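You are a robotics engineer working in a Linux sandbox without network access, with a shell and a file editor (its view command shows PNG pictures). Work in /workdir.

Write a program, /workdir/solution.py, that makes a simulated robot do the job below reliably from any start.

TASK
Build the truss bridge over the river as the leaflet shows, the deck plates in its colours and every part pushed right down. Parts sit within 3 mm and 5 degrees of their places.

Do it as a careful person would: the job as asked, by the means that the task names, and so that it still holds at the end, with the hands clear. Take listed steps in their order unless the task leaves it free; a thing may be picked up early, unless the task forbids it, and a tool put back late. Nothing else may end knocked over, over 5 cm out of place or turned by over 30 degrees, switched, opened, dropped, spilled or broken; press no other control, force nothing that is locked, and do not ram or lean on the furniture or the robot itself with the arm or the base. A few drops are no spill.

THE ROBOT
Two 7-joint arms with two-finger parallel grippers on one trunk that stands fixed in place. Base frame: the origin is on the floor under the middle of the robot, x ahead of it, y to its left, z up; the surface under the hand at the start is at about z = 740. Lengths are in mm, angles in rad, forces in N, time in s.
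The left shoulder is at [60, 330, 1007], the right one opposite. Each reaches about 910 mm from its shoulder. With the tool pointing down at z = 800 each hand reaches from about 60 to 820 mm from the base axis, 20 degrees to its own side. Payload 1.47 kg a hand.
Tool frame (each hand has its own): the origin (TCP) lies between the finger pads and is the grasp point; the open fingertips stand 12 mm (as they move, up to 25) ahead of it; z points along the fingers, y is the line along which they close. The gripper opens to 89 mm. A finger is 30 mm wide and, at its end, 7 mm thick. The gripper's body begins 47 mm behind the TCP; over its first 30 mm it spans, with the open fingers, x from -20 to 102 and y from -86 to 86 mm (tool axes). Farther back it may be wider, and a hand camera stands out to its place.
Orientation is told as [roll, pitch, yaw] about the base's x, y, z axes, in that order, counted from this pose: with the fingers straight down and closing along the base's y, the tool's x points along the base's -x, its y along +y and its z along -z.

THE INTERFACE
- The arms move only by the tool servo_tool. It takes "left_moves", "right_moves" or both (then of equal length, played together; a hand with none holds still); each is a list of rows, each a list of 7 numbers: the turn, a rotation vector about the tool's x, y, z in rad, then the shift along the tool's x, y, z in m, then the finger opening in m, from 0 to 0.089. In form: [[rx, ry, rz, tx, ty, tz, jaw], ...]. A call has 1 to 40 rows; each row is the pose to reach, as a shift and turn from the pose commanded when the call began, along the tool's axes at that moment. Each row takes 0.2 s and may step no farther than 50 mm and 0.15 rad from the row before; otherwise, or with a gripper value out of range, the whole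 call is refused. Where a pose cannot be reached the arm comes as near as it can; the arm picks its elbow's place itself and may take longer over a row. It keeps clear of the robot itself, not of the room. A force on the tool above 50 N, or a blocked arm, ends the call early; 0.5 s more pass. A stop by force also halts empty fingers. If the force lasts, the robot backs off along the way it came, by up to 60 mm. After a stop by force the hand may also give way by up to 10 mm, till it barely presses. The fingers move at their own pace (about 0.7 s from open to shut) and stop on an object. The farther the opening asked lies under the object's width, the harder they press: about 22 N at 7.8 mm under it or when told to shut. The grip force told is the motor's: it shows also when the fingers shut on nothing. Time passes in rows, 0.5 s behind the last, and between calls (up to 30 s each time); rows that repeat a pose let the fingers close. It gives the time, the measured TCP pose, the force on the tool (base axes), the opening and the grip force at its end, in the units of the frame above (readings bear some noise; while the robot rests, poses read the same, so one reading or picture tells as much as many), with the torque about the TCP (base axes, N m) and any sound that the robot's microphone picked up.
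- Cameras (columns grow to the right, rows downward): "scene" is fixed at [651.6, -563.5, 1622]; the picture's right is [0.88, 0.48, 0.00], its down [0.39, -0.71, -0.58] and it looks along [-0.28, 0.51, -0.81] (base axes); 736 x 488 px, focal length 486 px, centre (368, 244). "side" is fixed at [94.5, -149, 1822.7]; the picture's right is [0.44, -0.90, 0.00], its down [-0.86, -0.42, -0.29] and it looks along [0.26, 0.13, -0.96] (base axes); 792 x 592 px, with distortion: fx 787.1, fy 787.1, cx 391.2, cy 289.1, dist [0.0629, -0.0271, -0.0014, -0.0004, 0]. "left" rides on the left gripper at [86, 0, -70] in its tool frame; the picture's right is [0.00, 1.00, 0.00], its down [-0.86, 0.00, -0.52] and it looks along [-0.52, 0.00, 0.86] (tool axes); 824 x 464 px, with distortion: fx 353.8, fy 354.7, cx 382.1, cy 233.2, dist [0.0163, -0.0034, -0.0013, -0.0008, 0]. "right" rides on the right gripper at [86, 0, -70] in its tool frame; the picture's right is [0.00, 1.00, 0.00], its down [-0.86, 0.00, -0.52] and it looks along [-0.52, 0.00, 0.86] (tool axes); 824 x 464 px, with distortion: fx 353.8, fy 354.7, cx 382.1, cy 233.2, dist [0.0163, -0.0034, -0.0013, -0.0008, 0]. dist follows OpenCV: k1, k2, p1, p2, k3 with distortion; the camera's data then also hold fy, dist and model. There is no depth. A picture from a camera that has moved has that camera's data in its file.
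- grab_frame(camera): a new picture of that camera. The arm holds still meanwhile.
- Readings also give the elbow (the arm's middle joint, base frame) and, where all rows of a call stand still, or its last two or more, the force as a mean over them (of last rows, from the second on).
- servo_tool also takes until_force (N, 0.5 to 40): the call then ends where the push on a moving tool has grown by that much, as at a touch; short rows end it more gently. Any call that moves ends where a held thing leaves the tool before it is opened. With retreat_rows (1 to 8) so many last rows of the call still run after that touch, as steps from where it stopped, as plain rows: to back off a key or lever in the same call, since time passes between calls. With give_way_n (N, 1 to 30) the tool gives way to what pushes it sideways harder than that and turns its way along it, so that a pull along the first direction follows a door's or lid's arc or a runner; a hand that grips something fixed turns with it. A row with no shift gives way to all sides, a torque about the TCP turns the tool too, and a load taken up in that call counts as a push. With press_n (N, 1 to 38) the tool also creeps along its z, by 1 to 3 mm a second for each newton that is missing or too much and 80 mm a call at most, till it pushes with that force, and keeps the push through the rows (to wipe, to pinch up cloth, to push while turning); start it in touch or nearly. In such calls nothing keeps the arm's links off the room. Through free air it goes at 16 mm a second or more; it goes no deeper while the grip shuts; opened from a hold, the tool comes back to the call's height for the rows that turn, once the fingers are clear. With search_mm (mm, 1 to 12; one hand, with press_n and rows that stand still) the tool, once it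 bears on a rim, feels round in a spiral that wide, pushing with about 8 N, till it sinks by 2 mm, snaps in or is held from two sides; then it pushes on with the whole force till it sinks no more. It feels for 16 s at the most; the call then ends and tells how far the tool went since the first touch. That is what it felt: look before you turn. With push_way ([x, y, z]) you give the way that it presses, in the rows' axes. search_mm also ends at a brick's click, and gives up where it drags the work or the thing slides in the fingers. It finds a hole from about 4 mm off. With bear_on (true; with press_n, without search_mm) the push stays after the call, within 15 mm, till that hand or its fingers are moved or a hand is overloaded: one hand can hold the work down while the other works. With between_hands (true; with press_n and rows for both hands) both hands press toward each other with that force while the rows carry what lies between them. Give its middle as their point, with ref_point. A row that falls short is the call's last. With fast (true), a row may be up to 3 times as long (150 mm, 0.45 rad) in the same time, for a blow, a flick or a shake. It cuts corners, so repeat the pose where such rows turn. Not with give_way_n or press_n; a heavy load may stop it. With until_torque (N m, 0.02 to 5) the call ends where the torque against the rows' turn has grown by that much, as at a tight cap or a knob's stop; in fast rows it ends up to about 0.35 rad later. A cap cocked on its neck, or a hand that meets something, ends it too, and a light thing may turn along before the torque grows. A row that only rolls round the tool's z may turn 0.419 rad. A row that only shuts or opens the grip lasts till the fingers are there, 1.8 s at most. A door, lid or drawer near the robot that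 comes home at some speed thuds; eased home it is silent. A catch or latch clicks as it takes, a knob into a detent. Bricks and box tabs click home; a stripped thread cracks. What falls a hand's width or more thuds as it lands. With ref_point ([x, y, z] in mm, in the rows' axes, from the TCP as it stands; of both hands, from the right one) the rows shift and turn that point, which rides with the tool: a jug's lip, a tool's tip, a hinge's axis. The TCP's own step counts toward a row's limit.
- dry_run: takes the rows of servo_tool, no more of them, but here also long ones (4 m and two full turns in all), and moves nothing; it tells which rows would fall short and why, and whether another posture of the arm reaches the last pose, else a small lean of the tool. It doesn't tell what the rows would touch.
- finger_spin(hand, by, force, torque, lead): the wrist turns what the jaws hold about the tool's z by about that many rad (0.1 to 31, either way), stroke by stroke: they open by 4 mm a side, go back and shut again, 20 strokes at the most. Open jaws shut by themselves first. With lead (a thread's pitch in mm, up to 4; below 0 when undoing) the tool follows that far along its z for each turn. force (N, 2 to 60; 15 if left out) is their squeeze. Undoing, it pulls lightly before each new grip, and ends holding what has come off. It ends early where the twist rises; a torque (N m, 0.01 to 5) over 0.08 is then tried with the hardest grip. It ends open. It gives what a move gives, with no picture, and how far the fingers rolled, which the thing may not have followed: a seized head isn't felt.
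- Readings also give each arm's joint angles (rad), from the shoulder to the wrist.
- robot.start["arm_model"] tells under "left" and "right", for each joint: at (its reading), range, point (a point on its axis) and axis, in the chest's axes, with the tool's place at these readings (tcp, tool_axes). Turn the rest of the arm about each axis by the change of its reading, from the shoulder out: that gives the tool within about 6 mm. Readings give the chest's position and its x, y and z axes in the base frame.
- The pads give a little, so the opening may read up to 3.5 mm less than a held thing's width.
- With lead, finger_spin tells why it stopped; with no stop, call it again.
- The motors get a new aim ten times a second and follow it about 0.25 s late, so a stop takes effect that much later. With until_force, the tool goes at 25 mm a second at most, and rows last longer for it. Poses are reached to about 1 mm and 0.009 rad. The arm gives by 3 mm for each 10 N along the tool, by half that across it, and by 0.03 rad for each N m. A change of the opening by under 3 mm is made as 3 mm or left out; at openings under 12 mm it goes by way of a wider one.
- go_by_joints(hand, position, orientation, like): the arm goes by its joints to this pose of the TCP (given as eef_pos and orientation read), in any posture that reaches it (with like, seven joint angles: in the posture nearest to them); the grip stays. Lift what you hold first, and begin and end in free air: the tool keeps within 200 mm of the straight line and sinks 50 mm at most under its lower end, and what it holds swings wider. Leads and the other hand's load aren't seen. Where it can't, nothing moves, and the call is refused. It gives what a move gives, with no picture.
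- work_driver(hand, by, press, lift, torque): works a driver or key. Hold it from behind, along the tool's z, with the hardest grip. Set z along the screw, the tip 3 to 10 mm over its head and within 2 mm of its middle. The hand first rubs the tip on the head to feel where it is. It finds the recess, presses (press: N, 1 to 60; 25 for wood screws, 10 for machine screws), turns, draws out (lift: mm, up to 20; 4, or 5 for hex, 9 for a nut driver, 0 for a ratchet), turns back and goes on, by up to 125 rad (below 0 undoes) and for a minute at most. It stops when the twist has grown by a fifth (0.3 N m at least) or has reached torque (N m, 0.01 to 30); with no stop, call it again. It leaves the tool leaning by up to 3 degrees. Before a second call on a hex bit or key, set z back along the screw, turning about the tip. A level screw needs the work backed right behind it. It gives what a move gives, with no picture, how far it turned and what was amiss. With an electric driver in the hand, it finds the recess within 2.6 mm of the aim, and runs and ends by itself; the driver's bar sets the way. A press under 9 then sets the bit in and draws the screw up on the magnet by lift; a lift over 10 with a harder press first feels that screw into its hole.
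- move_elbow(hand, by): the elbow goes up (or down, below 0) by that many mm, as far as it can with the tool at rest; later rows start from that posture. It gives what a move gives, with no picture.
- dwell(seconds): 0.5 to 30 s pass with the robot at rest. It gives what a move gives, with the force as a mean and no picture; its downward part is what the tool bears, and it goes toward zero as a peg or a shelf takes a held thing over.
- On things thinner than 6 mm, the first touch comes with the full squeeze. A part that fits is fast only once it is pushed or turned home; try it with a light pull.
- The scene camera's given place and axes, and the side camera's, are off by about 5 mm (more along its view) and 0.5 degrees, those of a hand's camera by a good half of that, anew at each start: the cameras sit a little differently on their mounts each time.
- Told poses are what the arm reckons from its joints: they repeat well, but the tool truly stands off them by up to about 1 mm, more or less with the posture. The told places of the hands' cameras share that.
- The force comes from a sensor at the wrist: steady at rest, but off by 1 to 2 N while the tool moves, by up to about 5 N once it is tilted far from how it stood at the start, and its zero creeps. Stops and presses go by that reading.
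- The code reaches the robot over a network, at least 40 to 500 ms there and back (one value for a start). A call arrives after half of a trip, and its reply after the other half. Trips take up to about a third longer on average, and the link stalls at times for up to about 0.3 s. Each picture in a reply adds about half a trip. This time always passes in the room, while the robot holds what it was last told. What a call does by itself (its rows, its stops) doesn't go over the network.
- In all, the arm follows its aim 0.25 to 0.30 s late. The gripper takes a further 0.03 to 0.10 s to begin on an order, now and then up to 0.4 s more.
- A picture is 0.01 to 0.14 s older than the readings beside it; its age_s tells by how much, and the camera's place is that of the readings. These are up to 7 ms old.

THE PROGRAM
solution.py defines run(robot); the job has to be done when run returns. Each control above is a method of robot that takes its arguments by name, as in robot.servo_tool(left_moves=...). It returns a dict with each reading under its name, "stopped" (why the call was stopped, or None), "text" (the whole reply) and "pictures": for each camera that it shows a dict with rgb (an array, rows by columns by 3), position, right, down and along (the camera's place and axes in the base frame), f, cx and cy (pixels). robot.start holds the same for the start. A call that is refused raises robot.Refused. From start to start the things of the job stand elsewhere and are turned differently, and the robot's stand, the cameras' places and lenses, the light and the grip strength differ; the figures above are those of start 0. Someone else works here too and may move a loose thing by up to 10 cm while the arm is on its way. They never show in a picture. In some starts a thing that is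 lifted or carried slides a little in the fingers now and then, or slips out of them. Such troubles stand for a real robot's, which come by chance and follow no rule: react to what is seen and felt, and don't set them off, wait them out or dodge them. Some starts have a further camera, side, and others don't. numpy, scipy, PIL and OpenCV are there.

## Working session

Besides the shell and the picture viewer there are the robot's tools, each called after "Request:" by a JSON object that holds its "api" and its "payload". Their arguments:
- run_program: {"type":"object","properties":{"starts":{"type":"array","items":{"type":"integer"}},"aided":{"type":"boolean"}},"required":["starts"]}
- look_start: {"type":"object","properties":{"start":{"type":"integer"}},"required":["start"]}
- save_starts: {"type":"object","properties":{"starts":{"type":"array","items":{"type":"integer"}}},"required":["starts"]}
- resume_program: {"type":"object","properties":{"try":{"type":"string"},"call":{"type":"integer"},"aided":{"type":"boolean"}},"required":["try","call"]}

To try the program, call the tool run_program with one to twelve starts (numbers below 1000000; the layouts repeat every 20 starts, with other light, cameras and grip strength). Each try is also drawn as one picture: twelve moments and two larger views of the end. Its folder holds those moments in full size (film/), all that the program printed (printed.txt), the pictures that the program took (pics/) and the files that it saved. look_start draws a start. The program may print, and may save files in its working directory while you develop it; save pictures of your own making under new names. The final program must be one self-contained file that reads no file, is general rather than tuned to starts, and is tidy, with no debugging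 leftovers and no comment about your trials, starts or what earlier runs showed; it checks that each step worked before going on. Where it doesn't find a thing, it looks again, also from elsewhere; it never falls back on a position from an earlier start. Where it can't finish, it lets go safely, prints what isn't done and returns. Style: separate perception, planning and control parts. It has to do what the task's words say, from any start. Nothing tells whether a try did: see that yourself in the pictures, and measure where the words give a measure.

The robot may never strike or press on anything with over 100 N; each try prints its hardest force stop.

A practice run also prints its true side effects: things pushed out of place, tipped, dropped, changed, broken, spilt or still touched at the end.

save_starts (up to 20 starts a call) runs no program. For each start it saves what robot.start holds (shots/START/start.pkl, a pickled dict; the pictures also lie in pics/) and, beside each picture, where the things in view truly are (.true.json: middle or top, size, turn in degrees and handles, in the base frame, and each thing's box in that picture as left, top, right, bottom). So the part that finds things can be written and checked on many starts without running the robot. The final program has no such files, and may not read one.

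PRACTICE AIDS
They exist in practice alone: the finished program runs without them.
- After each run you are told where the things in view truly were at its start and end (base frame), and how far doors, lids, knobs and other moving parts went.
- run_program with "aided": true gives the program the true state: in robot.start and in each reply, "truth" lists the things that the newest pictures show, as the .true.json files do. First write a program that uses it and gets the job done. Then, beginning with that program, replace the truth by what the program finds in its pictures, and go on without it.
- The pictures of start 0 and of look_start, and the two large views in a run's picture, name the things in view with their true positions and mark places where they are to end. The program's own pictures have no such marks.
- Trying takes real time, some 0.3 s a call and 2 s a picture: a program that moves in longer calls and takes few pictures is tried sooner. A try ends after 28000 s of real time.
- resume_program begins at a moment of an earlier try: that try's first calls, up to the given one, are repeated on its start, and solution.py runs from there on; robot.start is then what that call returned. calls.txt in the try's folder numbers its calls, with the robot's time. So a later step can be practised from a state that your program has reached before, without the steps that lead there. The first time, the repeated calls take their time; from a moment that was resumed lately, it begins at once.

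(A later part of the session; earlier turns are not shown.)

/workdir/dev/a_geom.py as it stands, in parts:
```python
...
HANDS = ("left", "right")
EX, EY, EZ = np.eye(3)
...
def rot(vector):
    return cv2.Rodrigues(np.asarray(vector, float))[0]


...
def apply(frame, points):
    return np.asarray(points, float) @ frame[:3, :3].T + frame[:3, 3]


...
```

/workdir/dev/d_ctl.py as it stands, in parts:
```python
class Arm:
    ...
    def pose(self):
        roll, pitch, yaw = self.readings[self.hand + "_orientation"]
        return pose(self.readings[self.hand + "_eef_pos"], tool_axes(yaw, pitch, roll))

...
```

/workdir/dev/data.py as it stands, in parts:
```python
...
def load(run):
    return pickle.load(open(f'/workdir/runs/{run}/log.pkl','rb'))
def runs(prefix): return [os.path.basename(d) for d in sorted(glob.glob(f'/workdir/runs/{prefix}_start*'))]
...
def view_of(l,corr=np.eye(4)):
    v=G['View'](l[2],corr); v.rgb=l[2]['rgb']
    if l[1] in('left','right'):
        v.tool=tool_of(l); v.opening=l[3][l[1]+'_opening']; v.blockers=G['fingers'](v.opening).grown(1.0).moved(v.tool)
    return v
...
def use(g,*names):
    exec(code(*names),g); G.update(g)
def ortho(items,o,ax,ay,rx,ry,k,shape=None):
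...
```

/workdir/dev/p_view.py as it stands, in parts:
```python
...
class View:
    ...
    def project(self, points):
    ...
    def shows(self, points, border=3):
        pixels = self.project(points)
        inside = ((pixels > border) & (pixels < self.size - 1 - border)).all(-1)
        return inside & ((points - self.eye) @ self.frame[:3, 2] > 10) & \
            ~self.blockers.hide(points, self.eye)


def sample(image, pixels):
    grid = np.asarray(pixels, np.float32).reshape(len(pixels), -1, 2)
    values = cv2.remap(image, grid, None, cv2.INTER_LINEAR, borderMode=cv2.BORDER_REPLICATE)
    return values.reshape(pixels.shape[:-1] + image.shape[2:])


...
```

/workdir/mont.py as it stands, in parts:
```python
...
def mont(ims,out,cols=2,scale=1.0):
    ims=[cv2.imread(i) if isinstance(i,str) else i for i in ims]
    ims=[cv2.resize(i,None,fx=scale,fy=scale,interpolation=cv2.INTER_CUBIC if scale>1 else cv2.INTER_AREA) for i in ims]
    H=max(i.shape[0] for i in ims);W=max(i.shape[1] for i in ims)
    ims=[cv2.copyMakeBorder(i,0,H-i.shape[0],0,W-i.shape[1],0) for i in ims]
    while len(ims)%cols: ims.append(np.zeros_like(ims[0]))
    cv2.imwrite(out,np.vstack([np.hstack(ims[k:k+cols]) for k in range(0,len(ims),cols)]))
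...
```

```bash
cd /workdir && cat dev/p_view.py dev/c_kin.py dev/d_ctl.py dev/data.py
```

```text
# ----------------------------------------------------------------------------
# Perception: pictures and the fitting of shapes to their edges
# ----------------------------------------------------------------------------

class View:
    """One picture and the camera that took it."""

    def __init__(self, picture, correction=np.eye(4)):
        axes = Rotation.from_matrix(np.array([picture[k] for k in ("right", "down", "along")]).T)
        self.told = pose(picture["position"], axes.as_matrix())
        self.frame = self.told @ correction
        self.focal = np.array([picture["f"], picture.get("fy", picture["f"])])
        self.centre = np.array([picture["cx"], picture["cy"]]) - 0.5
        self.distortion = np.array(picture.get("dist", np.zeros(5)), float)
        self.tone = cv2.GaussianBlur(np.asarray(picture["rgb"], np.float32), (0, 0), 0.7)
        self.size = np.array(self.tone.shape[1::-1])
        self.blockers = Solids()

    @property
    def eye(self):
        return self.frame[:3, 3]

    def project(self, points):
        local = (points - self.eye) @ self.frame[:3, :3]
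        flat = np.clip(local[..., :2] / np.maximum(local[..., 2:], 1.0), -2, 2)
        x, y = flat[..., 0], flat[..., 1]
        k1, k2, p1, p2, k3 = self.distortion
        r2 = x * x + y * y
        gain = 1 + r2 * (k1 + r2 * (k2 + r2 * k3))
        bent = np.stack([x * gain + 2 * p1 * x * y + p2 * (r2 + 2 * x * x),
                         y * gain + 2 * p2 * x * y + p1 * (r2 + 2 * y * y)], -1)
        return bent * self.focal + self.centre

    def on_level(self, pixels, z):
        """Where the rays through these pixels meet a level plane."""
        matrix = np.vstack([np.c_[np.diag(self.focal), self.centre], EZ])
        flat = cv2.undistortPoints(np.reshape(pixels, (-1, 1, 2)).astype(float), matrix,
                                   self.distortion)[:, 0]
        rays = np.c_[flat, np.ones(len(flat))] @ self.frame[:3, :3].T
        return self.eye + rays * (z - self.eye[2]) / np.minimum(rays[:, 2:], -0.05)

    def shows(self, points, border=3):
        pixels = self.project(points)
        inside = ((pixels > border) & (pixels < self.size - 1 - border)).all(-1)
        return inside & ((points - self.eye) @ self.frame[:3, 2] > 10) & \
            ~self.blockers.hide(points, self.eye)


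def sample(image, pixels):
    grid = np.asarray(pixels, np.float32).reshape(len(pixels), -1, 2)
    values = cv2.remap(image, grid, None, cv2.INTER_LINEAR, borderMode=cv2.BORDER_REPLICATE)
    return values.reshape(pixels.shape[:-1] + image.shape[2:])


def match_edges(view, shape, frame, reach, blockers=Solids(), mask=None):
    """Finds in a picture the edges of a shape that lies about at `frame`.

    Gives the edge points, how each moves across its edge per mm of shift, how far
    off (px) the edge was found, and how clear it is (0 to 1).
    """
    points, along, outward = shape.edges(frame, view.eye)
    shown = view.shows(points) & ~blockers.hide(points, view.eye)
    points, along, outward = points[shown], along[shown], outward[shown]
    if not len(points):
        return points, points, np.zeros(0), np.zeros(0)
    pixels = view.project(points)
    motion = np.stack([view.project(points + 0.1 * axis) - pixels for axis in np.eye(3)], 1) / 0.1
    tangent = unit(np.einsum("ni,nij->nj", along, motion))
    normal = tangent[:, ::-1] * [1, -1]
    leaving = np.einsum("ni,nij,nj->n", outward, motion, normal)
    normal[leaving < 0] *= -1

    steps = np.arange(-2 * reach - 4, 2 * reach + 5) / 2
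    line = pixels[:, None] + normal[:, None] * steps[:, None]
    profile = sum(sample(view.tone, line + k * tangent[:, None]) for k in (-1.2, 0, 1.2)) / 3
    slope = np.linalg.norm(profile[:, 5:-3] - profile[:, 3:-5], axis=2)
    slope /= np.sqrt(profile[:, 4:-4].mean(2) / 128 + 0.1)
    merit = np.sqrt(slope) * np.exp(-0.5 * (steps[4:-4] / (0.6 * reach)) ** 2)
    if mask is not None:
        own = sample(mask, line)
        merit *= np.where(leaving[:, None] != 0, 0.25 + own[:, :-8] * (1 - own[:, 8:]), 1)
    peaks = (slope[:, 1:-1] >= slope[:, :-2]) & (slope[:, 1:-1] > slope[:, 2:])
    best = np.argmax(merit[:, 1:-1] * peaks, 1) + 1
    before, at, after = (slope[np.arange(len(best)), best + k] for k in (-1, 0, 1))
    offset = steps[4:-4][best] + np.clip((after - before) / (4 * (2 * at - before - after) + 1e-6), -0.5, 0.5)
    clarity = peaks.any(1) * at ** 2 / (at ** 2 + 8 ** 2)
    return points, np.einsum("nij,nj->ni", motion, normal), offset, clarity


def levers(points, motion, centre, axes):
    """How edge points move in the picture as their body shifts and turns about `centre`."""
    return np.c_[motion @ axes, np.cross(points - centre, motion) @ axes]


def robust_step(jacobian, offset, clarity, reach, strayed, spread):
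    """The change that best explains the offsets, held back by a prior of that spread."""
    step, stiffness = np.zeros(len(spread)), 1 / np.square(spread)
    for scale in np.geomspace(reach, max(0.4, reach / 5), 5):
        weight = clarity / (1 + ((offset - jacobian @ step) / scale) ** 2) ** 2 / 1.5
        step = np.linalg.solve((jacobian.T * weight) @ jacobian + np.diag(stiffness),
                               (jacobian.T * weight) @ offset - stiffness * strayed)
    return step


def fit(views, shape, frame, spread, reaches, blockers=Solids(), tint=None, axes=np.eye(3)):
    """Refines a pose. `spread` is its uncertainty along and about the given axes."""
    strayed = np.zeros(6)
    for reach in reaches:
        found = [match_edges(view, shape, frame, reach, blockers, tint and view.mask(tint))
                 for view in views]
        points, motion, offset, clarity = map(np.concatenate, zip(*found))
        step = robust_step(levers(points, motion, frame[:3, 3], axes), offset, clarity,
                           reach, strayed, spread)
        strayed += step
        frame = pose(frame[:3, 3] + axes @ step[:3], rot(axes @ step[3:]) @ frame[:3, :3])
    return frame


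def support(views, shape, frame, blockers=Solids()):
    """The share of a shape's visible edge points that the pictures bear out, and their number."""
    found = [match_edges(view, shape, frame, 2, blockers) for view in views]
    _, _, offset, clarity = map(np.concatenate, zip(*found))
    return np.sum(clarity * np.exp(-offset ** 2)) / max(1, len(offset)), len(offset)


def calibrate(views, frame, blockers=Solids()):
    """Fits a hand camera's seat on its mount together with the pose of the base."""
    spread = [4, 4, 4, 0.01, 0.01, 0.01, 10, 10, 0.3, 0.001, 0.001, 0.05]
    strayed, correction = np.zeros(12), np.eye(4)
    for reach in (14, 10, 6, 4, 2, 2):
        rows = []
        for view in views:
            view.frame = view.told @ correction
            points, motion, offset, clarity = match_edges(view, BASE, frame, reach, blockers)
            rows.append((np.c_[-levers(points, motion, view.eye, view.frame[:3, :3]),
                               levers(points, motion, frame[:3, 3], frame[:3, :3])], offset, clarity))
        step = robust_step(*map(np.concatenate, zip(*rows)), reach, strayed, spread)
        strayed += step
        correction, frame = nudged(correction, step[:6]), nudged(frame, step[6:])
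    for view in views:
        view.frame = view.told @ correction
    return correction, frame


# ----------------------------------------------------------------------------
# Planning: the arms' kinematics
# ----------------------------------------------------------------------------

class Chain:
    """Kinematics of one arm. Postures are sought with the elbow upright."""

    LEVER = 200.0

    def __init__(self, model, chest):
        self.zero = np.array(model["at"])
        self.limits = np.array(model["range"])
        self.points = apply(chest, model["point"])
        self.axes = unit(model["axis"]) @ chest[:3, :3].T
        axes = Rotation.from_matrix(np.array(model["tool_axes"]).T).as_matrix()
        self.tool = chest @ pose(model["tcp"], axes)
        self.shoulder = self.points[0]
        self.side = np.sign(self.shoulder[1])

    def forward(self, joints):
        """The tool's pose, with a point on each joint's axis and the axes."""
        turn, shift, points, axes = np.eye(3), np.zeros(3), [], []
        for point, axis, angle in zip(self.points, self.axes, joints - self.zero):
            points.append(turn @ point + shift)
            axes.append(turn @ axis)
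            turn = turn @ rot(axis * angle)
            shift = points[-1] - turn @ point
        return pose(shift, turn) @ self.tool, np.array(points), np.array(axes)

    def follow(self, tool, joints):
        """The posture nearest to the given one that reaches a pose, or None."""
        joints = np.array(joints, float)
        for _ in range(25):
            reached, points, axes = self.forward(joints)
            error = np.r_[tool[:3, 3] - reached[:3, 3],
                          self.LEVER * rotvec(tool[:3, :3] @ reached[:3, :3].T)]
            if np.linalg.norm(error) < 0.5:
                return joints
            jacobian = np.vstack([np.cross(axes, reached[:3, 3] - points).T, self.LEVER * axes.T])
            damping = np.diag([50, 50, 5e4, 50, 50, 50, 50])
            step = np.linalg.solve(jacobian.T @ jacobian + damping, jacobian.T @ error)
            joints += step / max(1.0, np.abs(step).max() / 0.4)
        return None

    def posture(self, tool):
        """Joint angles for a pose, or None where it is out of reach."""
        yaw, lean = yaw_and_lean(tool[:3, :3])
        wrist = tool[:3, 3] - 200 * tool[:3, 2]
        bearing = np.arctan2(*(wrist - self.shoulder)[1::-1])
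        joints = np.array([-self.side * bearing, 0.2, 0, 2.1, 0, 0.85,
                           self.side * wrap(yaw - bearing - np.pi)])
        steps = 1 + int(np.linalg.norm(lean) / 0.5)
        for share in np.arange(1, steps + 1) / steps:
            axes = rot(lean * share) @ tool_axes(yaw)
            joints = self.follow(pose(wrist + 200 * axes[:, 2], axes), joints)
            if joints is None:
                return None
        joints[6] = wrap(joints[6])
        return joints

    def leeway(self, joints):
        """How far the nearest joint stands from the end of its range."""
        return min((joints - self.limits[:, 0]).min(), (self.limits[:, 1] - joints).min())

    def bearing(self, position):
        return np.arctan2(position[1] - self.shoulder[1], position[0] - self.shoulder[0])

    def wrist_turn(self, tool, joints):
        """The tool's yaw from the middle of the wrist's range, as these joints wind it."""
        wound = self.side * joints[6]
        yaw = yaw_and_lean(tool[:3, :3])[0]
        return wound + wrap(yaw - self.bearing(tool[:3, 3]) - np.pi - wound)

    def way(self, start, joints, end, stride, turn):
        """Poses on the straight way to `end`, turning as the wrist's range allows."""
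        distance, angle = gap(start, end)
        turns = [self.wrist_turn(start, joints)]
        posture = self.posture(end) if angle > 0.2 or distance > 150 else None
        turns.append(self.wrist_turn(end, joints if posture is None else posture))
        leans = [yaw_and_lean(tool[:3, :3])[1] for tool in (start, end)]
        count = max(1, int(np.ceil(max(distance / stride, abs(turns[1] - turns[0]) / turn / 2))))
        while True:
            poses = [start]
            for share in np.arange(1, count + 1) / count:
                position, wound, lean = (
                    first * (1 - share) + last * share
                    for first, last in ((start[:3, 3], end[:3, 3]), turns, leans))
                yaw = wound + self.bearing(position) + np.pi
                poses.append(pose(position, rot(lean) @ tool_axes(yaw)))
            widest = max(gap(a, b)[1] for a, b in zip(poses, poses[1:]))
            if widest <= turn:
                return poses[1:]
            count = int(count * widest / turn) + 1


class Arm:
    STRIDE = 40.0
    TURN = 0.14

    def __init__(self, robot, hand, readings):
        self.robot, self.hand, self.readings = robot, hand, readings
        chest = pose(readings["chest position"], np.array(readings["chest axes"]).T)
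        self.chain = Chain(robot.start["arm_model"][hand], chest)
        self.aim = self.pose
        self.jaw = min(self.opening + 0.2, 89.0)
        self.text = ""

    @property
    def pose(self):
        roll, pitch, yaw = self.readings[self.hand + "_orientation"]
        return pose(self.readings[self.hand + "_eef_pos"], tool_axes(yaw, pitch, roll))

    @property
    def opening(self):
        return self.readings[self.hand + "_opening"]

    @property
    def force(self):
        return np.array(self.readings[self.hand + "_wrist_force"])

    @property
    def joints(self):
        return np.array(self.readings[self.hand + "_joint angles"])

    def rows(self, poses):
        back = inverse(self.aim)
        steps = [back @ p for p in poses]
        return [[*rotvec(s[:3, :3]), *(s[:3, 3] / 1000), self.jaw / 1000] for s in steps]

    def note(self, reply, aim):
        self.readings.update(reply)
        self.text = reply["text"]
        self.aim = aim
        distance, angle = gap(self.aim, self.pose)
        if reply["stopped"] or distance > 4 or angle > 0.03:
            self.aim = self.pose
            return False
        return True

    def play(self, poses, **options):
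        reply = self.robot.servo_tool(**{self.hand + "_moves": self.rows(poses)}, **options)
        return self.note(reply, poses[-1])

    def swing(self, goal):
        joints = self.chain.posture(goal)
        yaw, pitch, roll = Rotation.from_matrix(goal[:3, :3] @ FINGERS_DOWN).as_euler("ZYX")
        reply = self.robot.go_by_joints(hand=self.hand, position=goal[:3, 3].tolist(),
                                        orientation=[roll, pitch, yaw], like=joints.tolist())
        return self.note(reply, goal)

    def move(self, *goals, stride=STRIDE, **options):
        poses, joints = [self.aim], self.joints
        for goal in goals:
            poses += self.chain.way(poses[-1], joints, goal, stride, self.TURN)
            posture = self.chain.posture(goal)
            joints = joints if posture is None or gap(goal, self.aim)[1] < 0.2 else posture
        poses = poses[1:]
        while poses:
            turned = np.cumsum([gap(a, b)[1] for a, b in zip([self.aim] + poses, poses[:40])])
            count = int(np.sum(turned < 3.0))
            if not self.play(poses[:count], **options):
                return False
            poses = poses[count:]
        return True

    def grip(self, jaw, rows=1):
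        self.jaw = float(np.clip(jaw, 0, 89))
        return self.play([self.aim] * rows)
import pickle,glob,os,numpy as np,cv2
np.set_printoptions(precision=2,suppress=True,linewidth=170)
def load(run):
    return pickle.load(open(f'/workdir/runs/{run}/log.pkl','rb'))
def runs(prefix): return [os.path.basename(d) for d in sorted(glob.glob(f'/workdir/runs/{prefix}_start*'))]
def code(*names):
    return ''.join(open(f'/workdir/dev/{n}.py').read() for n in names)
def tool_of(l):
    r,p,y=l[3][l[1]+'_orientation']; return G['pose'](l[3][l[1]+'_eef_pos'],G['tool_axes'](y,p,r))
def view_of(l,corr=np.eye(4)):
    v=G['View'](l[2],corr); v.rgb=l[2]['rgb']
    if l[1] in('left','right'):
        v.tool=tool_of(l); v.opening=l[3][l[1]+'_opening']; v.blockers=G['fingers'](v.opening).grown(1.0).moved(v.tool)
    return v
NAME={'river base':'BASE','bridge pier':'PIER','pegged girder':'GIRDER','deck plate':'PLATE','side truss':'TRUSS','notched tie':'TIE'}
def true_pose(t):
    n=t['name']; yaw=np.radians(t['yaw'])+(np.pi/2 if n in('bridge pier','notched tie') else 0)
    c=np.array(t['centre'],float)+[0,0,{'pegged girder':-4,'side truss':-34}.get(n,0)]
    return G['pose'](c,G['rot']([0,0,yaw]))
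def draw(v,items,k=2,box=None,blockers=None):
    im=cv2.resize(np.ascontiguousarray(v.rgb[:,:,::-1]),None,fx=k,fy=k,interpolation=cv2.INTER_CUBIC)
    for sh,fr,*c in items:
        p,_,_=sh.edges(fr,v.eye); ok=v.shows(p)
        if blockers is not None: ok&=~blockers.hide(p,v.eye)
        for u in v.project(p[ok]):
            u=((u+0.5)*k-0.5); cv2.circle(im,(int(round(u[0]*16)),int(round(u[1]*16))),12,c[0] if c else (255,0,255),-1,cv2.LINE_AA,4)
    if box is not None: x,y,w,h=[int(b*k) for b in box]; im=im[max(0,y):y+h,max(0,x):x+w]
    return im
def draw_solids(im,v,S,k=2,col=(0,255,0)):
    for c in S.corners():
        h=cv2.convexHull(((v.project(c)+0.5)*k-0.5).astype(np.float32)).astype(np.int32); cv2.polylines(im,[h],True,col,1,cv2.LINE_AA)
    return im
G={}
def use(g,*names):
    exec(code(*names),g); G.update(g)
def ortho(items,o,ax,ay,rx,ry,k,shape=None):
    # items: (view, frame); plane o+x*ax+y*ay in the frame
    xs=np.arange(rx[0],rx[1],1/k); ys=np.arange(ry[1],ry[0],-1/k)
    X,Y=np.meshgrid(xs,ys); P=np.array(o)+X[...,None]*ax+Y[...,None]*ay
    acc=[]
    for v,fr in items:
        W=G['apply'](fr,P.reshape(-1,3)); ok=v.shows(W).reshape(X.shape)
        im=G['sample'](v.rgb.astype(np.float32),v.project(W).reshape(*X.shape,2)); im[~ok]=np.nan; acc.append(im)
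    import warnings; warnings.simplefilter('ignore')
    im=np.nan_to_num(np.nanmedian(acc,0))[:,:,::-1].astype(np.uint8).copy()
    st=10 if k<8 else 5
    for x in range(int(np.ceil(rx[0]/st))*st,int(rx[1]),st):
        u=int(round((x-rx[0])*k)); im[::4,u]=255,255,0
        if x%(2*st)==0: cv2.putText(im,str(x),(u+2,12),0,0.4,(255,255,255),1)
    for y in range(int(np.ceil(ry[0]/st))*st,int(ry[1]),st):
        u=min(im.shape[0]-1,int(round((ry[1]-y)*k))); im[u,::4]=255,255,0
        if y%(2*st)==0: cv2.putText(im,str(y),(2,u-2),0,0.4,(255,255,255),1)
    return im
```

```bash
cd /workdir; cat dev/e6.py; cat dev/xlib2.py
```

```text
def run(robot):
    x=Dev(robot); pi=np.pi
    SG={'left':1,'right':-1}
    out=open('out.txt','w')
    def P(*a): print(*a,file=out,flush=True)
    ALL=[]
    for h in HANDS:
        def wrapn(a):
            old=a.note
            def note(reply,aim):
                ALL.append((a.hand,aim,{k:v for k,v in reply.items() if k!='pictures'}))
                if reply['stopped'] and 'force on the tool changed' not in reply['stopped']: P('   STOP',reply['t'],reply['stopped'])
                for l in reply['text'].split('\n'):
                    if not re.match(r'(left_|right_|chest|t:|truth|left joints|right joints|stopped)',l): P('   TXT',reply['t'],l)
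                return old(reply,aim)
            a.note=note
        wrapn(x.arm[h])
    def st(h,tag):
        l=x.rd; P(' ',tag,'t',l['t'],'p',l[h+'_eef_pos'],'F',l[h+'_wrist_force'],'op',l[h+'_opening'],'q',np.round(l[h+'_joint angles'],2),'stop' if l['stopped'] else '')
    TR={}
    def note(r):
        for t in r.get('truth') or []: TR[(t['name'],tuple(t['centre']))]=t
    note(robot.start)
    def swing(h,T):
        a=x.arm[h]
        try: ok=a.swing(T); P('  swing',ok,np.round(a.joints-a.chain.posture(T),2),x.rd['t'])
        except robot.Refused as e: P('  REFUSED',e); a.move(T)
    for h in HANDS: swing(h,pose([380,300*SG[h],1060],tool_axes(0.4*SG[h],0.45)))
    for h in HANDS: note(x.pic(h,'first'))
    sc=x.pic('scene','first'); note(sc)
    B=np.array([t for t in TR.values() if t['name']=='river base'][0]['centre'])+[0,0,7]
    park=lambda h: pose([340,B[1]*0.5+420*SG[h],1000],tool_axes(SG[h]*pi/2))
    for h in HANDS: swing(h,park(h)); note(x.pic(h,'park'))
    things=list(TR.values())
    def near(truth,name,c):
        L=[t for t in truth if t['name']==name]
        return min(L,key=lambda t:np.linalg.norm(np.array(t['centre'])-c)) if L else None
    cur=[None]
    def rel(a,u): return np.round(apply(inverse(a.pose),u['centre']),1),u['tilt']
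    def job(t,goal,gyaw,jaw,above_top,h=None):
        c=np.array(t['centre'],float); name=t['name']
        h=h or ('left' if c[1]>=B[1]-1 else 'right'); a=x.arm[h]; s=SG[h]
        if cur[0] and cur[0]!=h: x.arm[cur[0]].move(shifted(x.arm[cur[0]].aim,[0,0,max(0,980-x.arm[cur[0]].aim[2,3])])); swing(cur[0],park(cur[0]))
        cur[0]=h
        P(name,c,h,'goal',goal)
        def grasp(t):
            yaw=np.radians(t['yaw'])+(0 if name in('deck plate','pegged girder','side truss') else pi/2)
            c=np.array(t['centre'],float); hh=t['size'][2]/2
            Ts=[pose(c,tool_axes(yaw+d)) for d in(0,pi)]
            T=min(Ts,key=lambda T:abs(a.chain.wrist_turn(T,np.zeros(7))-(-s*1.2)))
            if t['tilt']>4:
                d=c[:2]-B[:2]-[25,0]; e=np.abs(d)-[155,380]; k=int(np.argmax(e)); n=np.zeros(3); n[k]=np.sign(d[k])
                T[:3,:3]=rot(np.cross(EZ,n)*np.radians(t['tilt']))@T[:3,:3]
            return nudged(T,[0,0,-hh-above_top,0,0,0])
        a.jaw=jaw
        for k in range(3):
            G=grasp(t); x.fly(h,shifted(G,[0,0,60]),z=940)
            r=x.pic(h,'pre '+name); u=near(r['truth'],name,c) or t
            d=np.linalg.norm(np.array(u['centre'])-t['centre']); t=u; c=np.array(t['centre'],float)
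            if d<3: break
            P('  MOVED',d,u['centre'],u['tilt'])
        G=grasp(t)
        if t['tilt']>40: P('  SKIP'); return
        a.move(shifted(G,[0,0,20]));a.move(G,until_force=12); st(h,'down'); a.grip(0,3); st(h,'grip')
        P('  rel0',rel(a,near(x.rd['truth'],name,c)))
        H=pose(goal+[0,0,above_top],tool_axes(gyaw*s))
        ok=x.fly(h,shifted(H,[0,0,25]),z=max(goal[2]+45+above_top,900 if name!='side truss' else 930))
        if not ok:
            st(h,'LOST'); x.pic(h,'lost '+name); x.pic('scene','lost '+name); a.grip(jaw); return
        r=x.pic(h,'hover '+name); u=near(r['truth'],name,a.aim[:3,3]); P('  rel1',rel(a,u))
        H=shifted(H,[goal[0]-u['centre'][0],goal[1]-u['centre'][1],goal[2]+25-u['foot_top_z'][1]])
        a.move(shifted(H,[0,0,15]))
        a.move(shifted(H,[0,0,-5]),stride=2,until_force=6); st(h,'touch'); P('  above',a.pose[2,3]-H[2,3])
        if a.pose[2,3]-H[2,3]>2.5:
            a.play([a.aim]*3,press_n=9,search_mm=3); st(h,'search'); a.aim=a.pose;  P('  above',a.pose[2,3]-H[2,3])
        a.grip(a.opening+10,3)
        a.move(shifted(a.aim,[0,0,60]))
        r=x.pic(h,'left '+name); u=near(r['truth'],name,goal); P('  left',np.array(u['centre'])-goal,u['yaw'],u['tilt'],u['foot_top_z'])
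    of=lambda n:sorted([t for t in things if t['name']==n],key=lambda t:-t['centre'][1])
    def colour(t):
        for tag,cam,p,_,tr in x.log:
            d=np.array(t['centre'])-p['position']; z=d@p['along']; u,v=int(p['cx']+p['f']*(d@p['right'])/z),int(p['cy']+p['f']*(d@p['down'])/z)
            if 0<=v<p['rgb'].shape[0]-3 and 0<=u<p['rgb'].shape[1]-3 and any(q['centre']==t['centre'] for q in tr):
                r,g,b=np.median(p['rgb'][v-2:v+3,u-2:u+3].reshape(-1,3),0)
                if b>1.2*r and b>60: return 0
                if g>1.7*b and g>0.65*r and r>100: return 1
                if r>1.8*g and r>100: return 2
        return 1
    try:
        for t,y in zip(of('bridge pier'),(105,-105)): job(t,B+[0,y,49],0,50,-5)
        job(of('pegged girder')[0],B+[0,0,58],pi/2,57,6)
        pl=sorted(of('deck plate'),key=colour)
        for t,y in zip(pl,(22,-22,66,-66,110,-110)): job(t,B+[0,y,60],pi/2,64,14)
        tr=sorted(of('side truss'),key=lambda t:t['centre'][0])
        for t,xx in zip(tr,(-32,32)): job(t,B+[xx,0,120],pi/2,24,1,'left' if B[1]>0 else 'right')
        for t,y in zip(of('notched tie'),(75,0,-75)): job(t,B+[0,y,125],0,26,11)
        x.fly(cur[0],park(cur[0]),z=960)
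    except Exception as e:
        import traceback; P(traceback.format_exc())
    finally:
        x.log.append(('truth',None,None,None,list(TR.values())))
        x.save(); pickle.dump(ALL,open('all.pkl','wb'))

import pickle
class Dev:
    def __init__(s,robot):
        s.r=robot; s.rd=dict(robot.start); s.arm={h:Arm(robot,h,s.rd) for h in HANDS}; s.log=[]
    def pic(s,c,tag=''):
        r=s.r.grab_frame(camera=c)
        s.log.append((tag,c,r['pictures'][c],{k:v for k,v in s.rd.items() if k not in('pictures','text','arm_model','truth')},r.get('truth'))); return r
    def show(s,h,tag=''):
        l=s.rd; print(tag,'t',l['t'],'p',l[h+'_eef_pos'],'o',l[h+'_orientation'],'F',l[h+'_wrist_force'],'op',l[h+'_opening'],l[h+'_finger_force'],'q',np.round(l[h+'_joint angles'],2),'stop',l['stopped'])
    def save(s,n='log.pkl'): pickle.dump(s.log,open(n,'wb'))
    def look(s,target,dist,yaw,pitch,roll=0):
        R=tool_axes(yaw,pitch,roll); a=R@np.array([-0.517,0,0.856])
        return pose(np.array(target)-a*dist-R@np.array([86,0,-70.]),R)
    def fly(s,h,T,z=900,**k):
        a=s.arm[h]; g=[]
        z=max(z,min(a.aim[2,3],T[2,3]))
        if a.aim[2,3]<z-2: g.append(shifted(a.aim,[0,0,z-a.aim[2,3]]))
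        if T[2,3]<z-2: g.append(shifted(T,[0,0,z-T[2,3]]))
        return a.move(*g,T,**k)
    def extra(s,h):
        return [l for l in s.arm[h].text.split('\n') if not re.match(r'(left_|right_|chest|t:|truth)',l)]
```

View /workdir/start0/pics/000_scene.png

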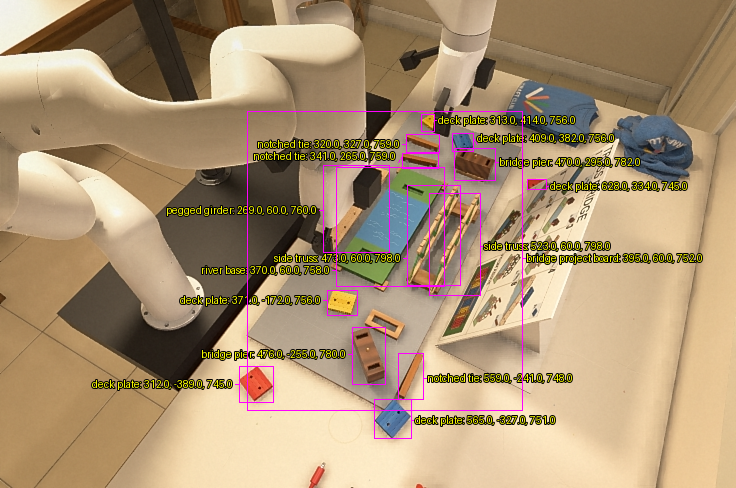

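```bash
cd /workdir && cat > v/s1.py <<'E'
import sys; sys.path.insert(0,'dev'); sys.path.insert(0,'.')
from data import *; from mont import mont
use(globals(),'a_geom','b_shape','b_kit','p_view')
L=load('006_start27')
for l in L[:-1]:
    r=l[3]; h=l[1]
    print(l[0],h, (r[h+'_eef_pos'],r[h+'_orientation']) if h in HANDS else '')
for t in L[-1][4]: print(t['name'],t['centre'],t['yaw'],t['tilt'],t['size'])
ims=[np.ascontiguousarray(l[2]['rgb'][:,:,::-1]) for l in L[:-1] if l[0] in('first','sur0','sur1') and l[1] in HANDS]
print(open('mont.py').read())
cv2.imwrite('v/a.png',np.vstack([np.hstack(ims[i:i+2]) for i in range(0,6,2)]))
E
python v/s1.py | cut -c1-150
```

```text
first left ([399.7, 249.4, 1060.0], [0.0, 0.447, 0.201])
first right ([399.6, -250.3, 1059.6], [0.003, 0.449, -0.202])
first scene 
cal0 left ([355.9, 9.6, 915.0], [0.002, 0.197, 0.002])
cal1 left ([369.4, -40.2, 894.5], [0.0, 0.103, 1.571])
cal2 left ([398.2, 9.3, 913.1], [0.002, 0.105, -3.138])
cal3 left ([369.8, 59.5, 894.9], [-0.005, 0.1, -1.571])
sur0 left ([439.9, 419.1, 1042.8], [0.0, 0.448, 1.571])
sur1 left ([482.5, 297.8, 1021.2], [-0.001, 0.297, 0.398])
part pegged girder [269.0, 10.0, 760.0] left ([269.1, 10.2, 843.9], [0.0, 0.0, 1.567])
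part deck plate [275.0, 378.0, 756.0] left ([275.2, 377.7, 835.9], [0.0, 0.003, 2.498])
part notched tie [341.0, 228.0, 759.0] left ([341.0, 227.6, 841.8], [0.002, 0.005, -0.07])
part notched tie [388.0, 299.0, 759.0] left ([388.0, 298.4, 842.3], [-0.002, 0.002, 0.054])
part deck plate [395.0, 345.0, 756.0] left ([394.8, 344.5, 836.1], [0.0, -0.002, 1.571])
part bridge pier [502.0, 188.0, 780.0] left ([502.8, 187.7, 884.3], [-0.004, 0.002, 0.12])
part deck plate [650.0, 352.0, 745.0] left ([650.3, 351.5, 825.6], [0.0, -0.002, 0.314])
cal0 right ([355.8, 9.7, 915.2], [-0.007, 0.197, 0.003])
cal1 right ([370.0, 60.1, 895.2], [0.0, 0.096, -1.569])
cal2 right ([398.2, 10.4, 913.1], [0.0, 0.099, -3.14])
cal3 right ([370.3, -39.9, 895.0], [0.002, 0.098, 1.573])
sur0 right ([440.2, -399.7, 1043.4], [0.007, 0.448, -1.565])
sur1 right ([482.5, -278.2, 1022.2], [-0.002, 0.304, -0.4])
part deck plate [325.0, -337.0, 756.0] right ([324.4, -336.8, 835.9], [-0.001, 0.002, -0.555])
part notched tie [348.0, -227.0, 759.0] right ([347.8, -226.8, 842.7], [-0.002, 0.0, -1.503])
part bridge pier [484.0, -151.0, 767.0] right ([483.3, -150.9, 858.4], [0.0, -0.002, -2.601])
part deck plate [484.0, -433.0, 745.0] right ([484.3, -432.6, 825.6], [-0.005, 0.0, -1.848])
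part deck plate [561.0, -281.0, 753.0] right ([561.5, -280.9, 842.3], [-0.002, 0.0, -0.524])
bridge pier [502.0, 188.0, 780.0] -83.0 0 [32.0, 88.0, 58.0]
bridge pier [484.0, -151.0, 767.0] -59.0 90 [32.0, 88.0, 58.0]
pegged girder [269.0, 10.0, 760.0] -90.0 0 [270.0, 46.0, 18.0]
deck plate [484.0, -433.0, 745.0] -106.0 0 [42.0, 50.0, 10.0]
deck plate [275.0, 378.0, 756.0] -37.0 0 [42.0, 50.0, 10.0]
deck plate [395.0, 345.0, 756.0] -90.0 0 [42.0, 50.0, 10.0]
deck plate [561.0, -281.0, 753.0] -30.0 16 [42.0, 50.0, 10.0]
deck plate [325.0, -337.0, 756.0] 148.0 0 [42.0, 50.0, 10.0]
deck plate [650.0, 352.0, 745.0] -162.0 0 [42.0, 50.0, 10.0]
side truss [473.0, 10.0, 798.0] -90.0 0 [270.0, 6.0, 92.0]
side truss [523.0, 10.0, 798.0] -90.0 0 [270.0, 6.0, 92.0]
notched tie [341.0, 228.0, 759.0] -94.0 0 [12.0, 88.0, 16.0]
notched tie [388.0, 299.0, 759.0] 93.0 0 [12.0, 88.0, 16.0]
notched tie [348.0, -227.0, 759.0] -176.0 0 [12.0, 88.0, 16.0]
river base [370.0, 10.0, 758.0] -90.0 0 [320.0, 110.0, 14.0]
bridge project board [395.0, 10.0, 752.0] -90.0 0 [760.0, 310.0, 24.0]
red plug [496.0, -519.0, 747.0] -1.0 90 [14.0, 14.0, 46.0]
folded blue t-shirt [580.0, 551.0, 771.0] -89.0 0 [189.0, 229.0, 21.0]
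blue plug [556.0, -529.0, 747.0] -1.0 90 [14.0, 14.0, 46.0]
import sys,cv2,numpy as np
def mont(ims,out,cols=2,scale=1.0):
    ims=[cv2.imread(i) if isinstance(i,str) else i for i in ims]
    ims=[cv2.resize(i,None,fx=scale,fy=scale,interpolation=cv2.INTER_CUBIC if scale>1 else cv2.INTER_AREA) for i in ims]
    H=max(i.shape[0] for i in ims);W=max(i.shape[1] for i in ims)
    ims=[cv2.copyMakeBorder(i,0,H-i.shape[0],0,W-i.shape[1],0) for i in ims]
    while len(ims)%cols: ims.append(np.zeros_like(ims[0]))
    cv2.imwrite(out,np.vstack([np.hstack(ims[k:k+cols]) for k in range(0,len(ims),cols)]))
if __name__=='__main__':
    mont(sys.argv[4:],sys.argv[1],int(sys.argv[2]),float(sys.argv[3]))
```

View /workdir/v/a.png

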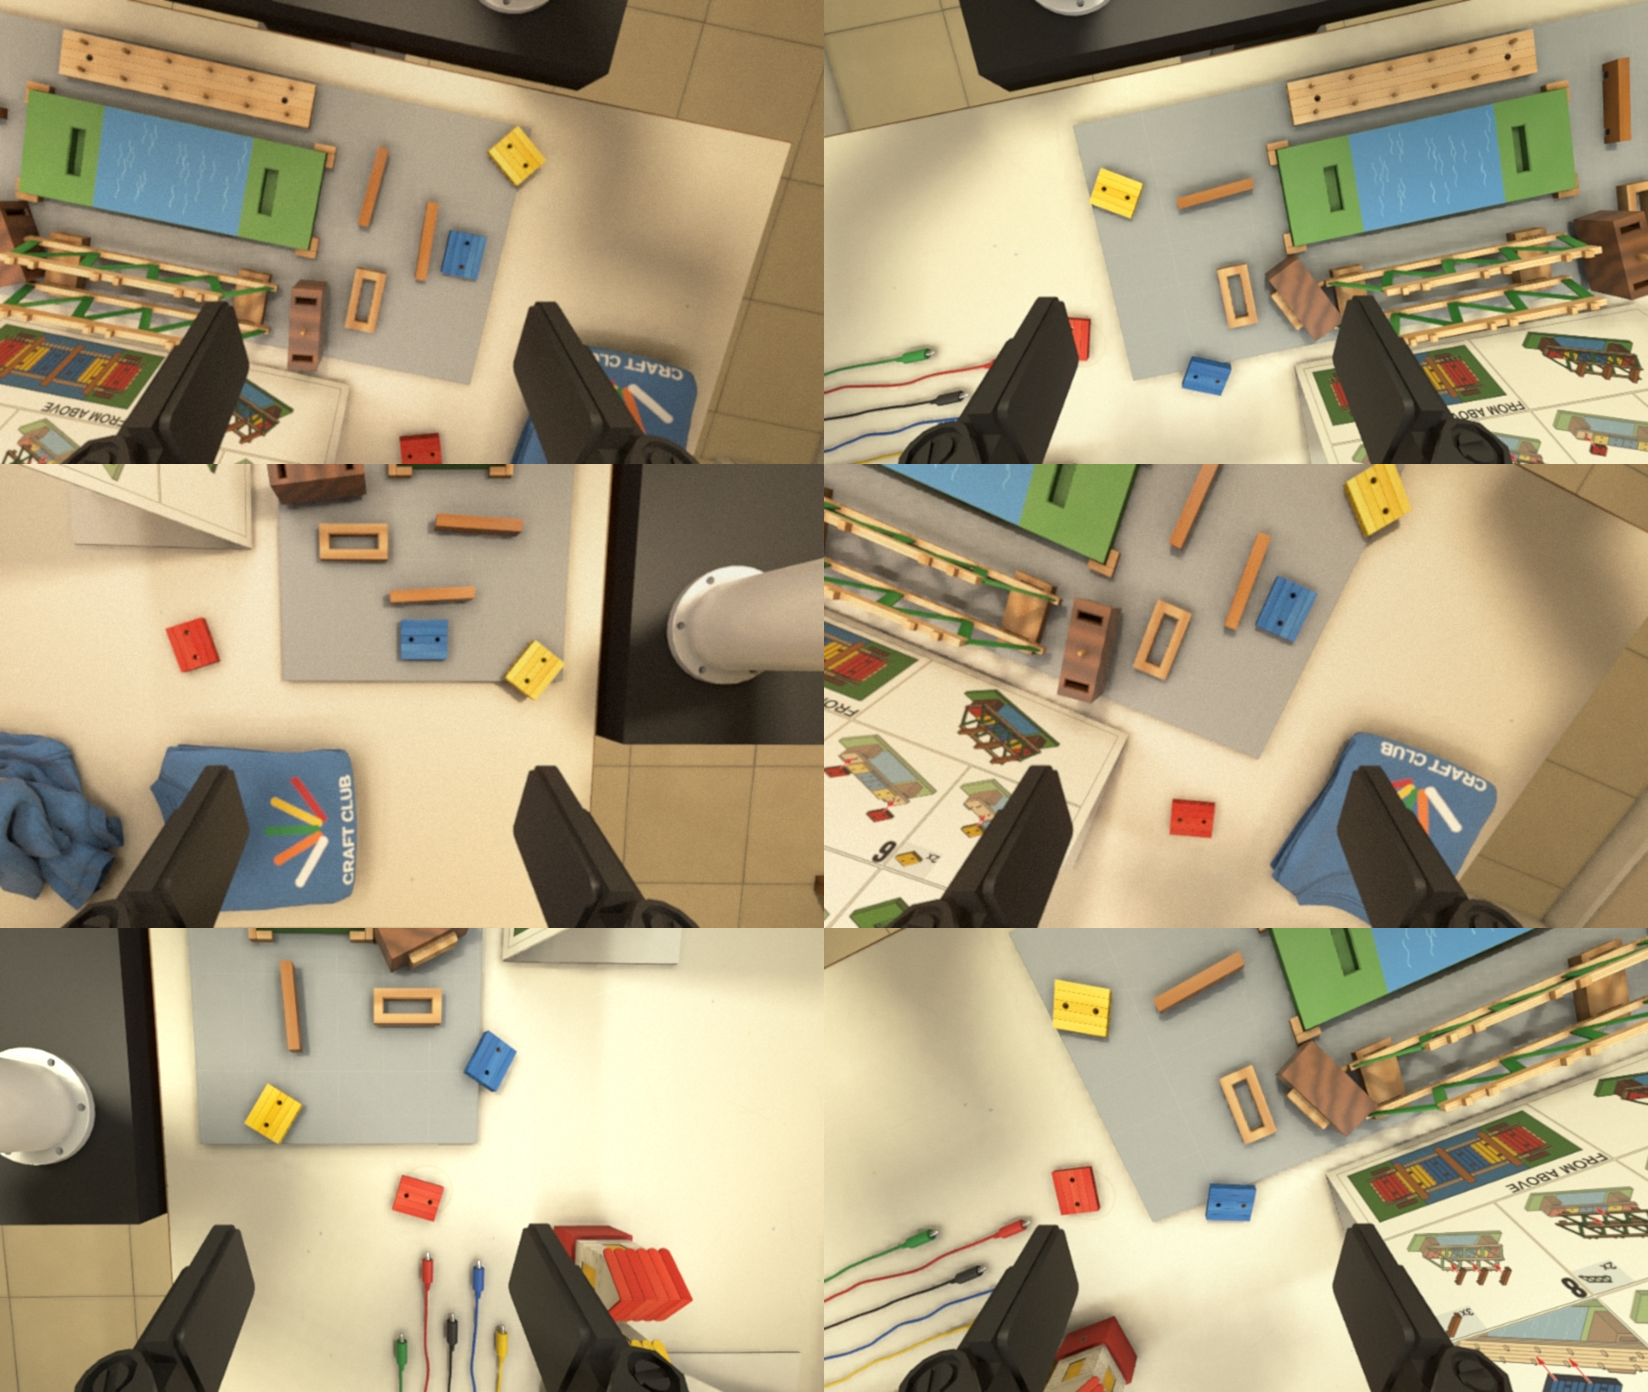

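```bash
cd /workdir
cat > v/s2.py <<'E'
import sys; sys.path.insert(0,'dev'); sys.path.insert(0,'.')
from data import *; from mont import mont
use(globals(),'a_geom','b_shape','b_kit','p_view')
cal=pickle.load(open('v/cal006.pkl','rb'))
for run in runs('006')[:12:2]:
    L=load(run)
    for h in HANDS:
        if (run,h) not in cal: continue
        corr,B=cal[run,h]; out=[]
        X,Y=np.meshgrid(np.arange(-375,376,6.),np.arange(-125,176,6.)); P=apply(B,np.c_[X.ravel(),Y.ravel(),np.full(X.size,-7)])
        P=P[(np.abs(X.ravel())>170)]
        for l in L[:-1]:
            if l[1]!=h: continue
            v=view_of(l,corr); ok=v.shows(P)
            if ok.sum()<300: continue
            f=np.log(sample(v.tone,v.project(P[ok]))+8); out.append([np.median(f[:,0]-f[:,1]),np.median(f[:,2]-f[:,1]),np.median(f[:,1])])
        out=np.array(out); print(run,h,len(out),np.median(out,0),'sd',np.round(out.std(0),3))
import json
for s in range(0,20,4):
    for f in glob.glob(f'shots/{s}/pics/*scene*.true.json'):
        T=json.load(open(f)); T=T if isinstance(T,list) else T.get('things',T)
        print(s,[{k:t[k] for k in t if k not in('box',)} for t in T if 'leaf' in t['name'] or 'sheet' in t['name']], sorted(set(t['name'] for t in T)) if s==0 else '')
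S=pickle.load(open('shots/0/start.pkl','rb')); print(S['arm_model']['left'])
E
python v/s2.py | cut -c1-900
```

```text
006_start20 left 13 [ 0.02 -0.08  5.05] sd [0.   0.   0.07]
006_start20 right 10 [ 0.09 -0.14  4.92] sd [0.   0.   0.08]
006_start23 left 13 [ 0.08 -0.12  5.1 ] sd [0.01 0.01 0.09]
006_start23 right 12 [ 0.06 -0.1   5.18] sd [0.   0.   0.04]
006_start26 left 13 [ 0.03 -0.13  5.05] sd [0.   0.   0.08]
006_start26 right 11 [ 0.06 -0.14  5.  ] sd [0.   0.03 0.06]
006_start29 left 13 [ 0.07 -0.14  5.19] sd [0.   0.01 0.04]
006_start29 right 11 [ 0.06 -0.13  5.11] sd [0.   0.01 0.09]
006_start34 left 14 [ 0.11 -0.15  5.08] sd [0.   0.   0.06]
006_start34 right 12 [ 0.07 -0.14  5.07] sd [0.   0.01 0.11]
006_start36 left 13 [ 0.04 -0.12  5.16] sd [0.   0.   0.13]
006_start36 right 12 [ 0.05 -0.12  5.3 ] sd [0.   0.01 0.09]
0 [] ['bridge pier', 'bridge project board', 'deck plate', 'notched tie', 'pegged girder', 'river base', 'side truss']
4 [] 
8 [] 
12 [] 
16 [] 
{'at': [0.70354, -0.19391, -0.22654, 2.05495, -0.04468, 1.2781, -2.64732], 'range': [[-3.05433, 3.05433], [-2.02458, 2.05949], [-3.05433, 3.05433], [-0.05236, 3.15905], [-3.05433, 3.05433], [-1.65806, 3.10669], [-3.05433, 3.05433]], 'point': [[60.0, 330.0, 0.0], [60.0, 330.0, 0.0], [16.9, 366.5, 287.5], [62.8, 343.1, 297.4], [372.8, 180.0, 272.0], [372.8, 180.0, 272.0], [439.5, 144.0, 174.8]], 'axis': [[0.0, 0.0, -1.0], [0.6469, 0.7626, 0.0], [0.147, -0.1247, -0.9812], [0.4623, 0.8857, -0.0433], [-0.8424, 0.4539, 0.2905], [0.4742, 0.8804, -0.0006], [0.0021, -0.0004, 1.0]], 'slides': [False, False, False, False, False, False, False], 'tcp': [439.2, 144.1, 25.0], 'tool_axes': [[-1.0, -0.0003, 0.0021], [-0.0003, 1.0, 0.0004], [-0.0021, 0.0004, -1.0]]}
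```

```bash
cd /workdir && cat > v/s3.py <<'E'
import sys; sys.path.insert(0,'dev'); sys.path.insert(0,'.')
from data import *; from mont import mont
import json
names={}
for s in range(20):
    seen={}
    for f in glob.glob(f'shots/{s}/pics/*.true.json'):
        T=json.load(open(f)); T=T if isinstance(T,list) else T.get('things',T)
        for t in T: seen[t['name'],tuple(t['centre'])]=t
    B=[t for t in seen.values() if t['name']=='river base'][0]
    for t in seen.values():
        names.setdefault(t['name'],[]).append((s,np.array(t['centre'])-[B['centre'][0],B['centre'][1],0],t['size'],t['yaw']))
for n,v in names.items():
    c=np.array([x[1] for x in v]); print(n,len(v),c.min(0),c.max(0),v[0][2],min(x[3] for x in v),max(x[3] for x in v))
E
python v/s3.py | cut -c1-200
```

```text
bridge pier 40 [-117. -435.  756.] [233. 337. 782.] [32.0, 88.0, 58.0] -176.0 175.0
pegged girder 20 [-136.  -66.  758.] [-101.   49.  760.] [270.0, 46.0, 18.0] -96.0 85.0
deck plate 120 [-139. -477.  745.] [286. 379. 756.] [42.0, 50.0, 10.0] -180.0 180.0
side truss 40 [103.   0. 798.] [153.   0. 798.] [270.0, 6.0, 92.0] -90.0 -90.0
notched tie 60 [-153. -434.  746.] [206. 375. 759.] [12.0, 88.0, 16.0] -179.0 175.0
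river base 20 [  0.   0. 758.] [  0.   0. 758.] [320.0, 110.0, 14.0] -90.0 -90.0
bridge project board 20 [ 25.   0. 752.] [ 25.   0. 752.] [760.0, 310.0, 24.0] -90.0 -90.0
```

```bash
cd /workdir && cat > v/s3.py <<'E'
import sys; sys.path.insert(0,'dev'); sys.path.insert(0,'.')
from data import *; from mont import mont
import json
names={}
for run in runs('006')+runs('008'):
    L=load(run); seen={}
    for l in L:
        for t in l[4] or []: seen[t['name'],tuple(t['centre'])]=t
    B=[t for t in seen.values() if t['name']=='river base'][0]
    for t in seen.values():
        names.setdefault(t['name'],[]).append((run,np.array(t['centre'])-[B['centre'][0],B['centre'][1],0],t['size'],t['yaw']))
for n,v in names.items():
    c=np.array([x[1] for x in v]); print(n,len(v),c.min(0),c.max(0),v[0][2],min(x[3] for x in v),max(x[3] for x in v))
    if 'leaf' in n: print(v)
E
python v/s3.py | cut -c1-600; ls runs/006_start27; grep -il leaflet runs/*/*.txt | head -3
```

```text
bridge pier 132 [-117. -505.  756.] [233. 337. 811.] [32.0, 88.0, 58.0] -176.0 175.0
pegged girder 72 [-136.  -85.  758.] [  6.  49. 839.] [270.0, 46.0, 18.0] -96.0 90.0
deck plate 376 [-140. -477.  745.] [286. 379. 847.] [42.0, 50.0, 10.0] -180.0 180.0
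side truss 122 [-33.  -5. 798.] [153.   4. 865.] [270.0, 6.0, 92.0] -91.0 -89.0
notched tie 153 [-153. -434.  746.] [207. 375. 908.] [12.0, 88.0, 16.0] -179.0 147.0
river base 46 [ -1.  -1. 758.] [  1.   1. 758.] [320.0, 110.0, 14.0] -90.0 -90.0
bridge project board 24 [ 25.   0. 752.] [ 25.   0. 752.] [760.0, 310.0, 24.0] -90.0 -90.0
red plug 23 [ 126. -529.  747.] [ 126. -528.  747.] [14.0, 14.0, 46.0] -1.0 -1.0
folded blue t-shirt 48 [210. 540. 750.] [220. 545. 771.] [189.0, 229.0, 21.0] -91.0 -89.0
green plug 20 [  93. -629.  747.] [  98. -629.  747.] [14.0, 14.0, 46.0] -1.0 180.0
blue plug 21 [ 186. -539.  747.] [ 186. -538.  747.] [14.0, 14.0, 46.0] -1.0 -1.0
bridge leaflet 18 [297. -29. 873.] [331.  47. 873.] [420.0, 193.0, 265.0] -98.0 -88.0
[('006_start26', array([301.,  40., 873.]), [420.0, 193.0, 265.0], -90.0), ('006_start27', array([304.,  26., 873.]), [420.0, 193.0, 265.0], -91.0), ('006_start31', array([301., -19., 873.]), [420.0, 193.0, 265.0], -90.0), ('006_start36', array([297., -25., 873.]), [420.0, 193.0, 265.0], -90.0), ('006_start38', array([303.,   9., 873.]), [420.0, 193.0, 265.0], -88.0), ('008_start40', array([331., -16., 873.]), [420.0, 193.0, 265.0], -98.0), ('008_start41', array([305., -11., 873.]), [420.0, 193.0, 265.0], -88.0), ('008_start42', array([305.,  47., 873.]), [420.0, 193.0, 265.0], -91.0), ('008_s
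black plug 3 [ 156. -604.  747.] [ 156. -604.  747.] [14.0, 14.0, 46.0] -1.0 -1.0
calls.txt
film
film.png
log.pkl
pics
printed.txt
solution.py
```

```bash
cd /workdir && cat > v/s4.py <<'E'
import sys; sys.path.insert(0,'dev'); sys.path.insert(0,'.')
from data import *; from mont import mont
use(globals(),'a_geom','b_shape','b_kit','p_view')
cal=pickle.load(open('v/cal006.pkl','rb'))
ims=[]
for run in ('006_start27','006_start31'):
    L=load(run); t=[t for l in L for t in l[4] or [] if t['name']=='bridge leaflet'][0]
    F=pose([*t['centre'][:2],740],rot(EZ*np.radians(t['yaw'])))@pose([0,-96.5,0],rot(EX*np.radians(63)))
    for tags in (('sur1',),):
        items=[(view_of(l,cal[run,l[1]][0]),F) for l in L[:-1] if l[0] in tags and l[1]=='right']
        ims.append(ortho(items,[0,0,0],EX,EY,(-60,230),(-20,130),4))
mont(ims,'v/a.png',1,1)
E
python v/s4.py
```

```text
(no output)
```

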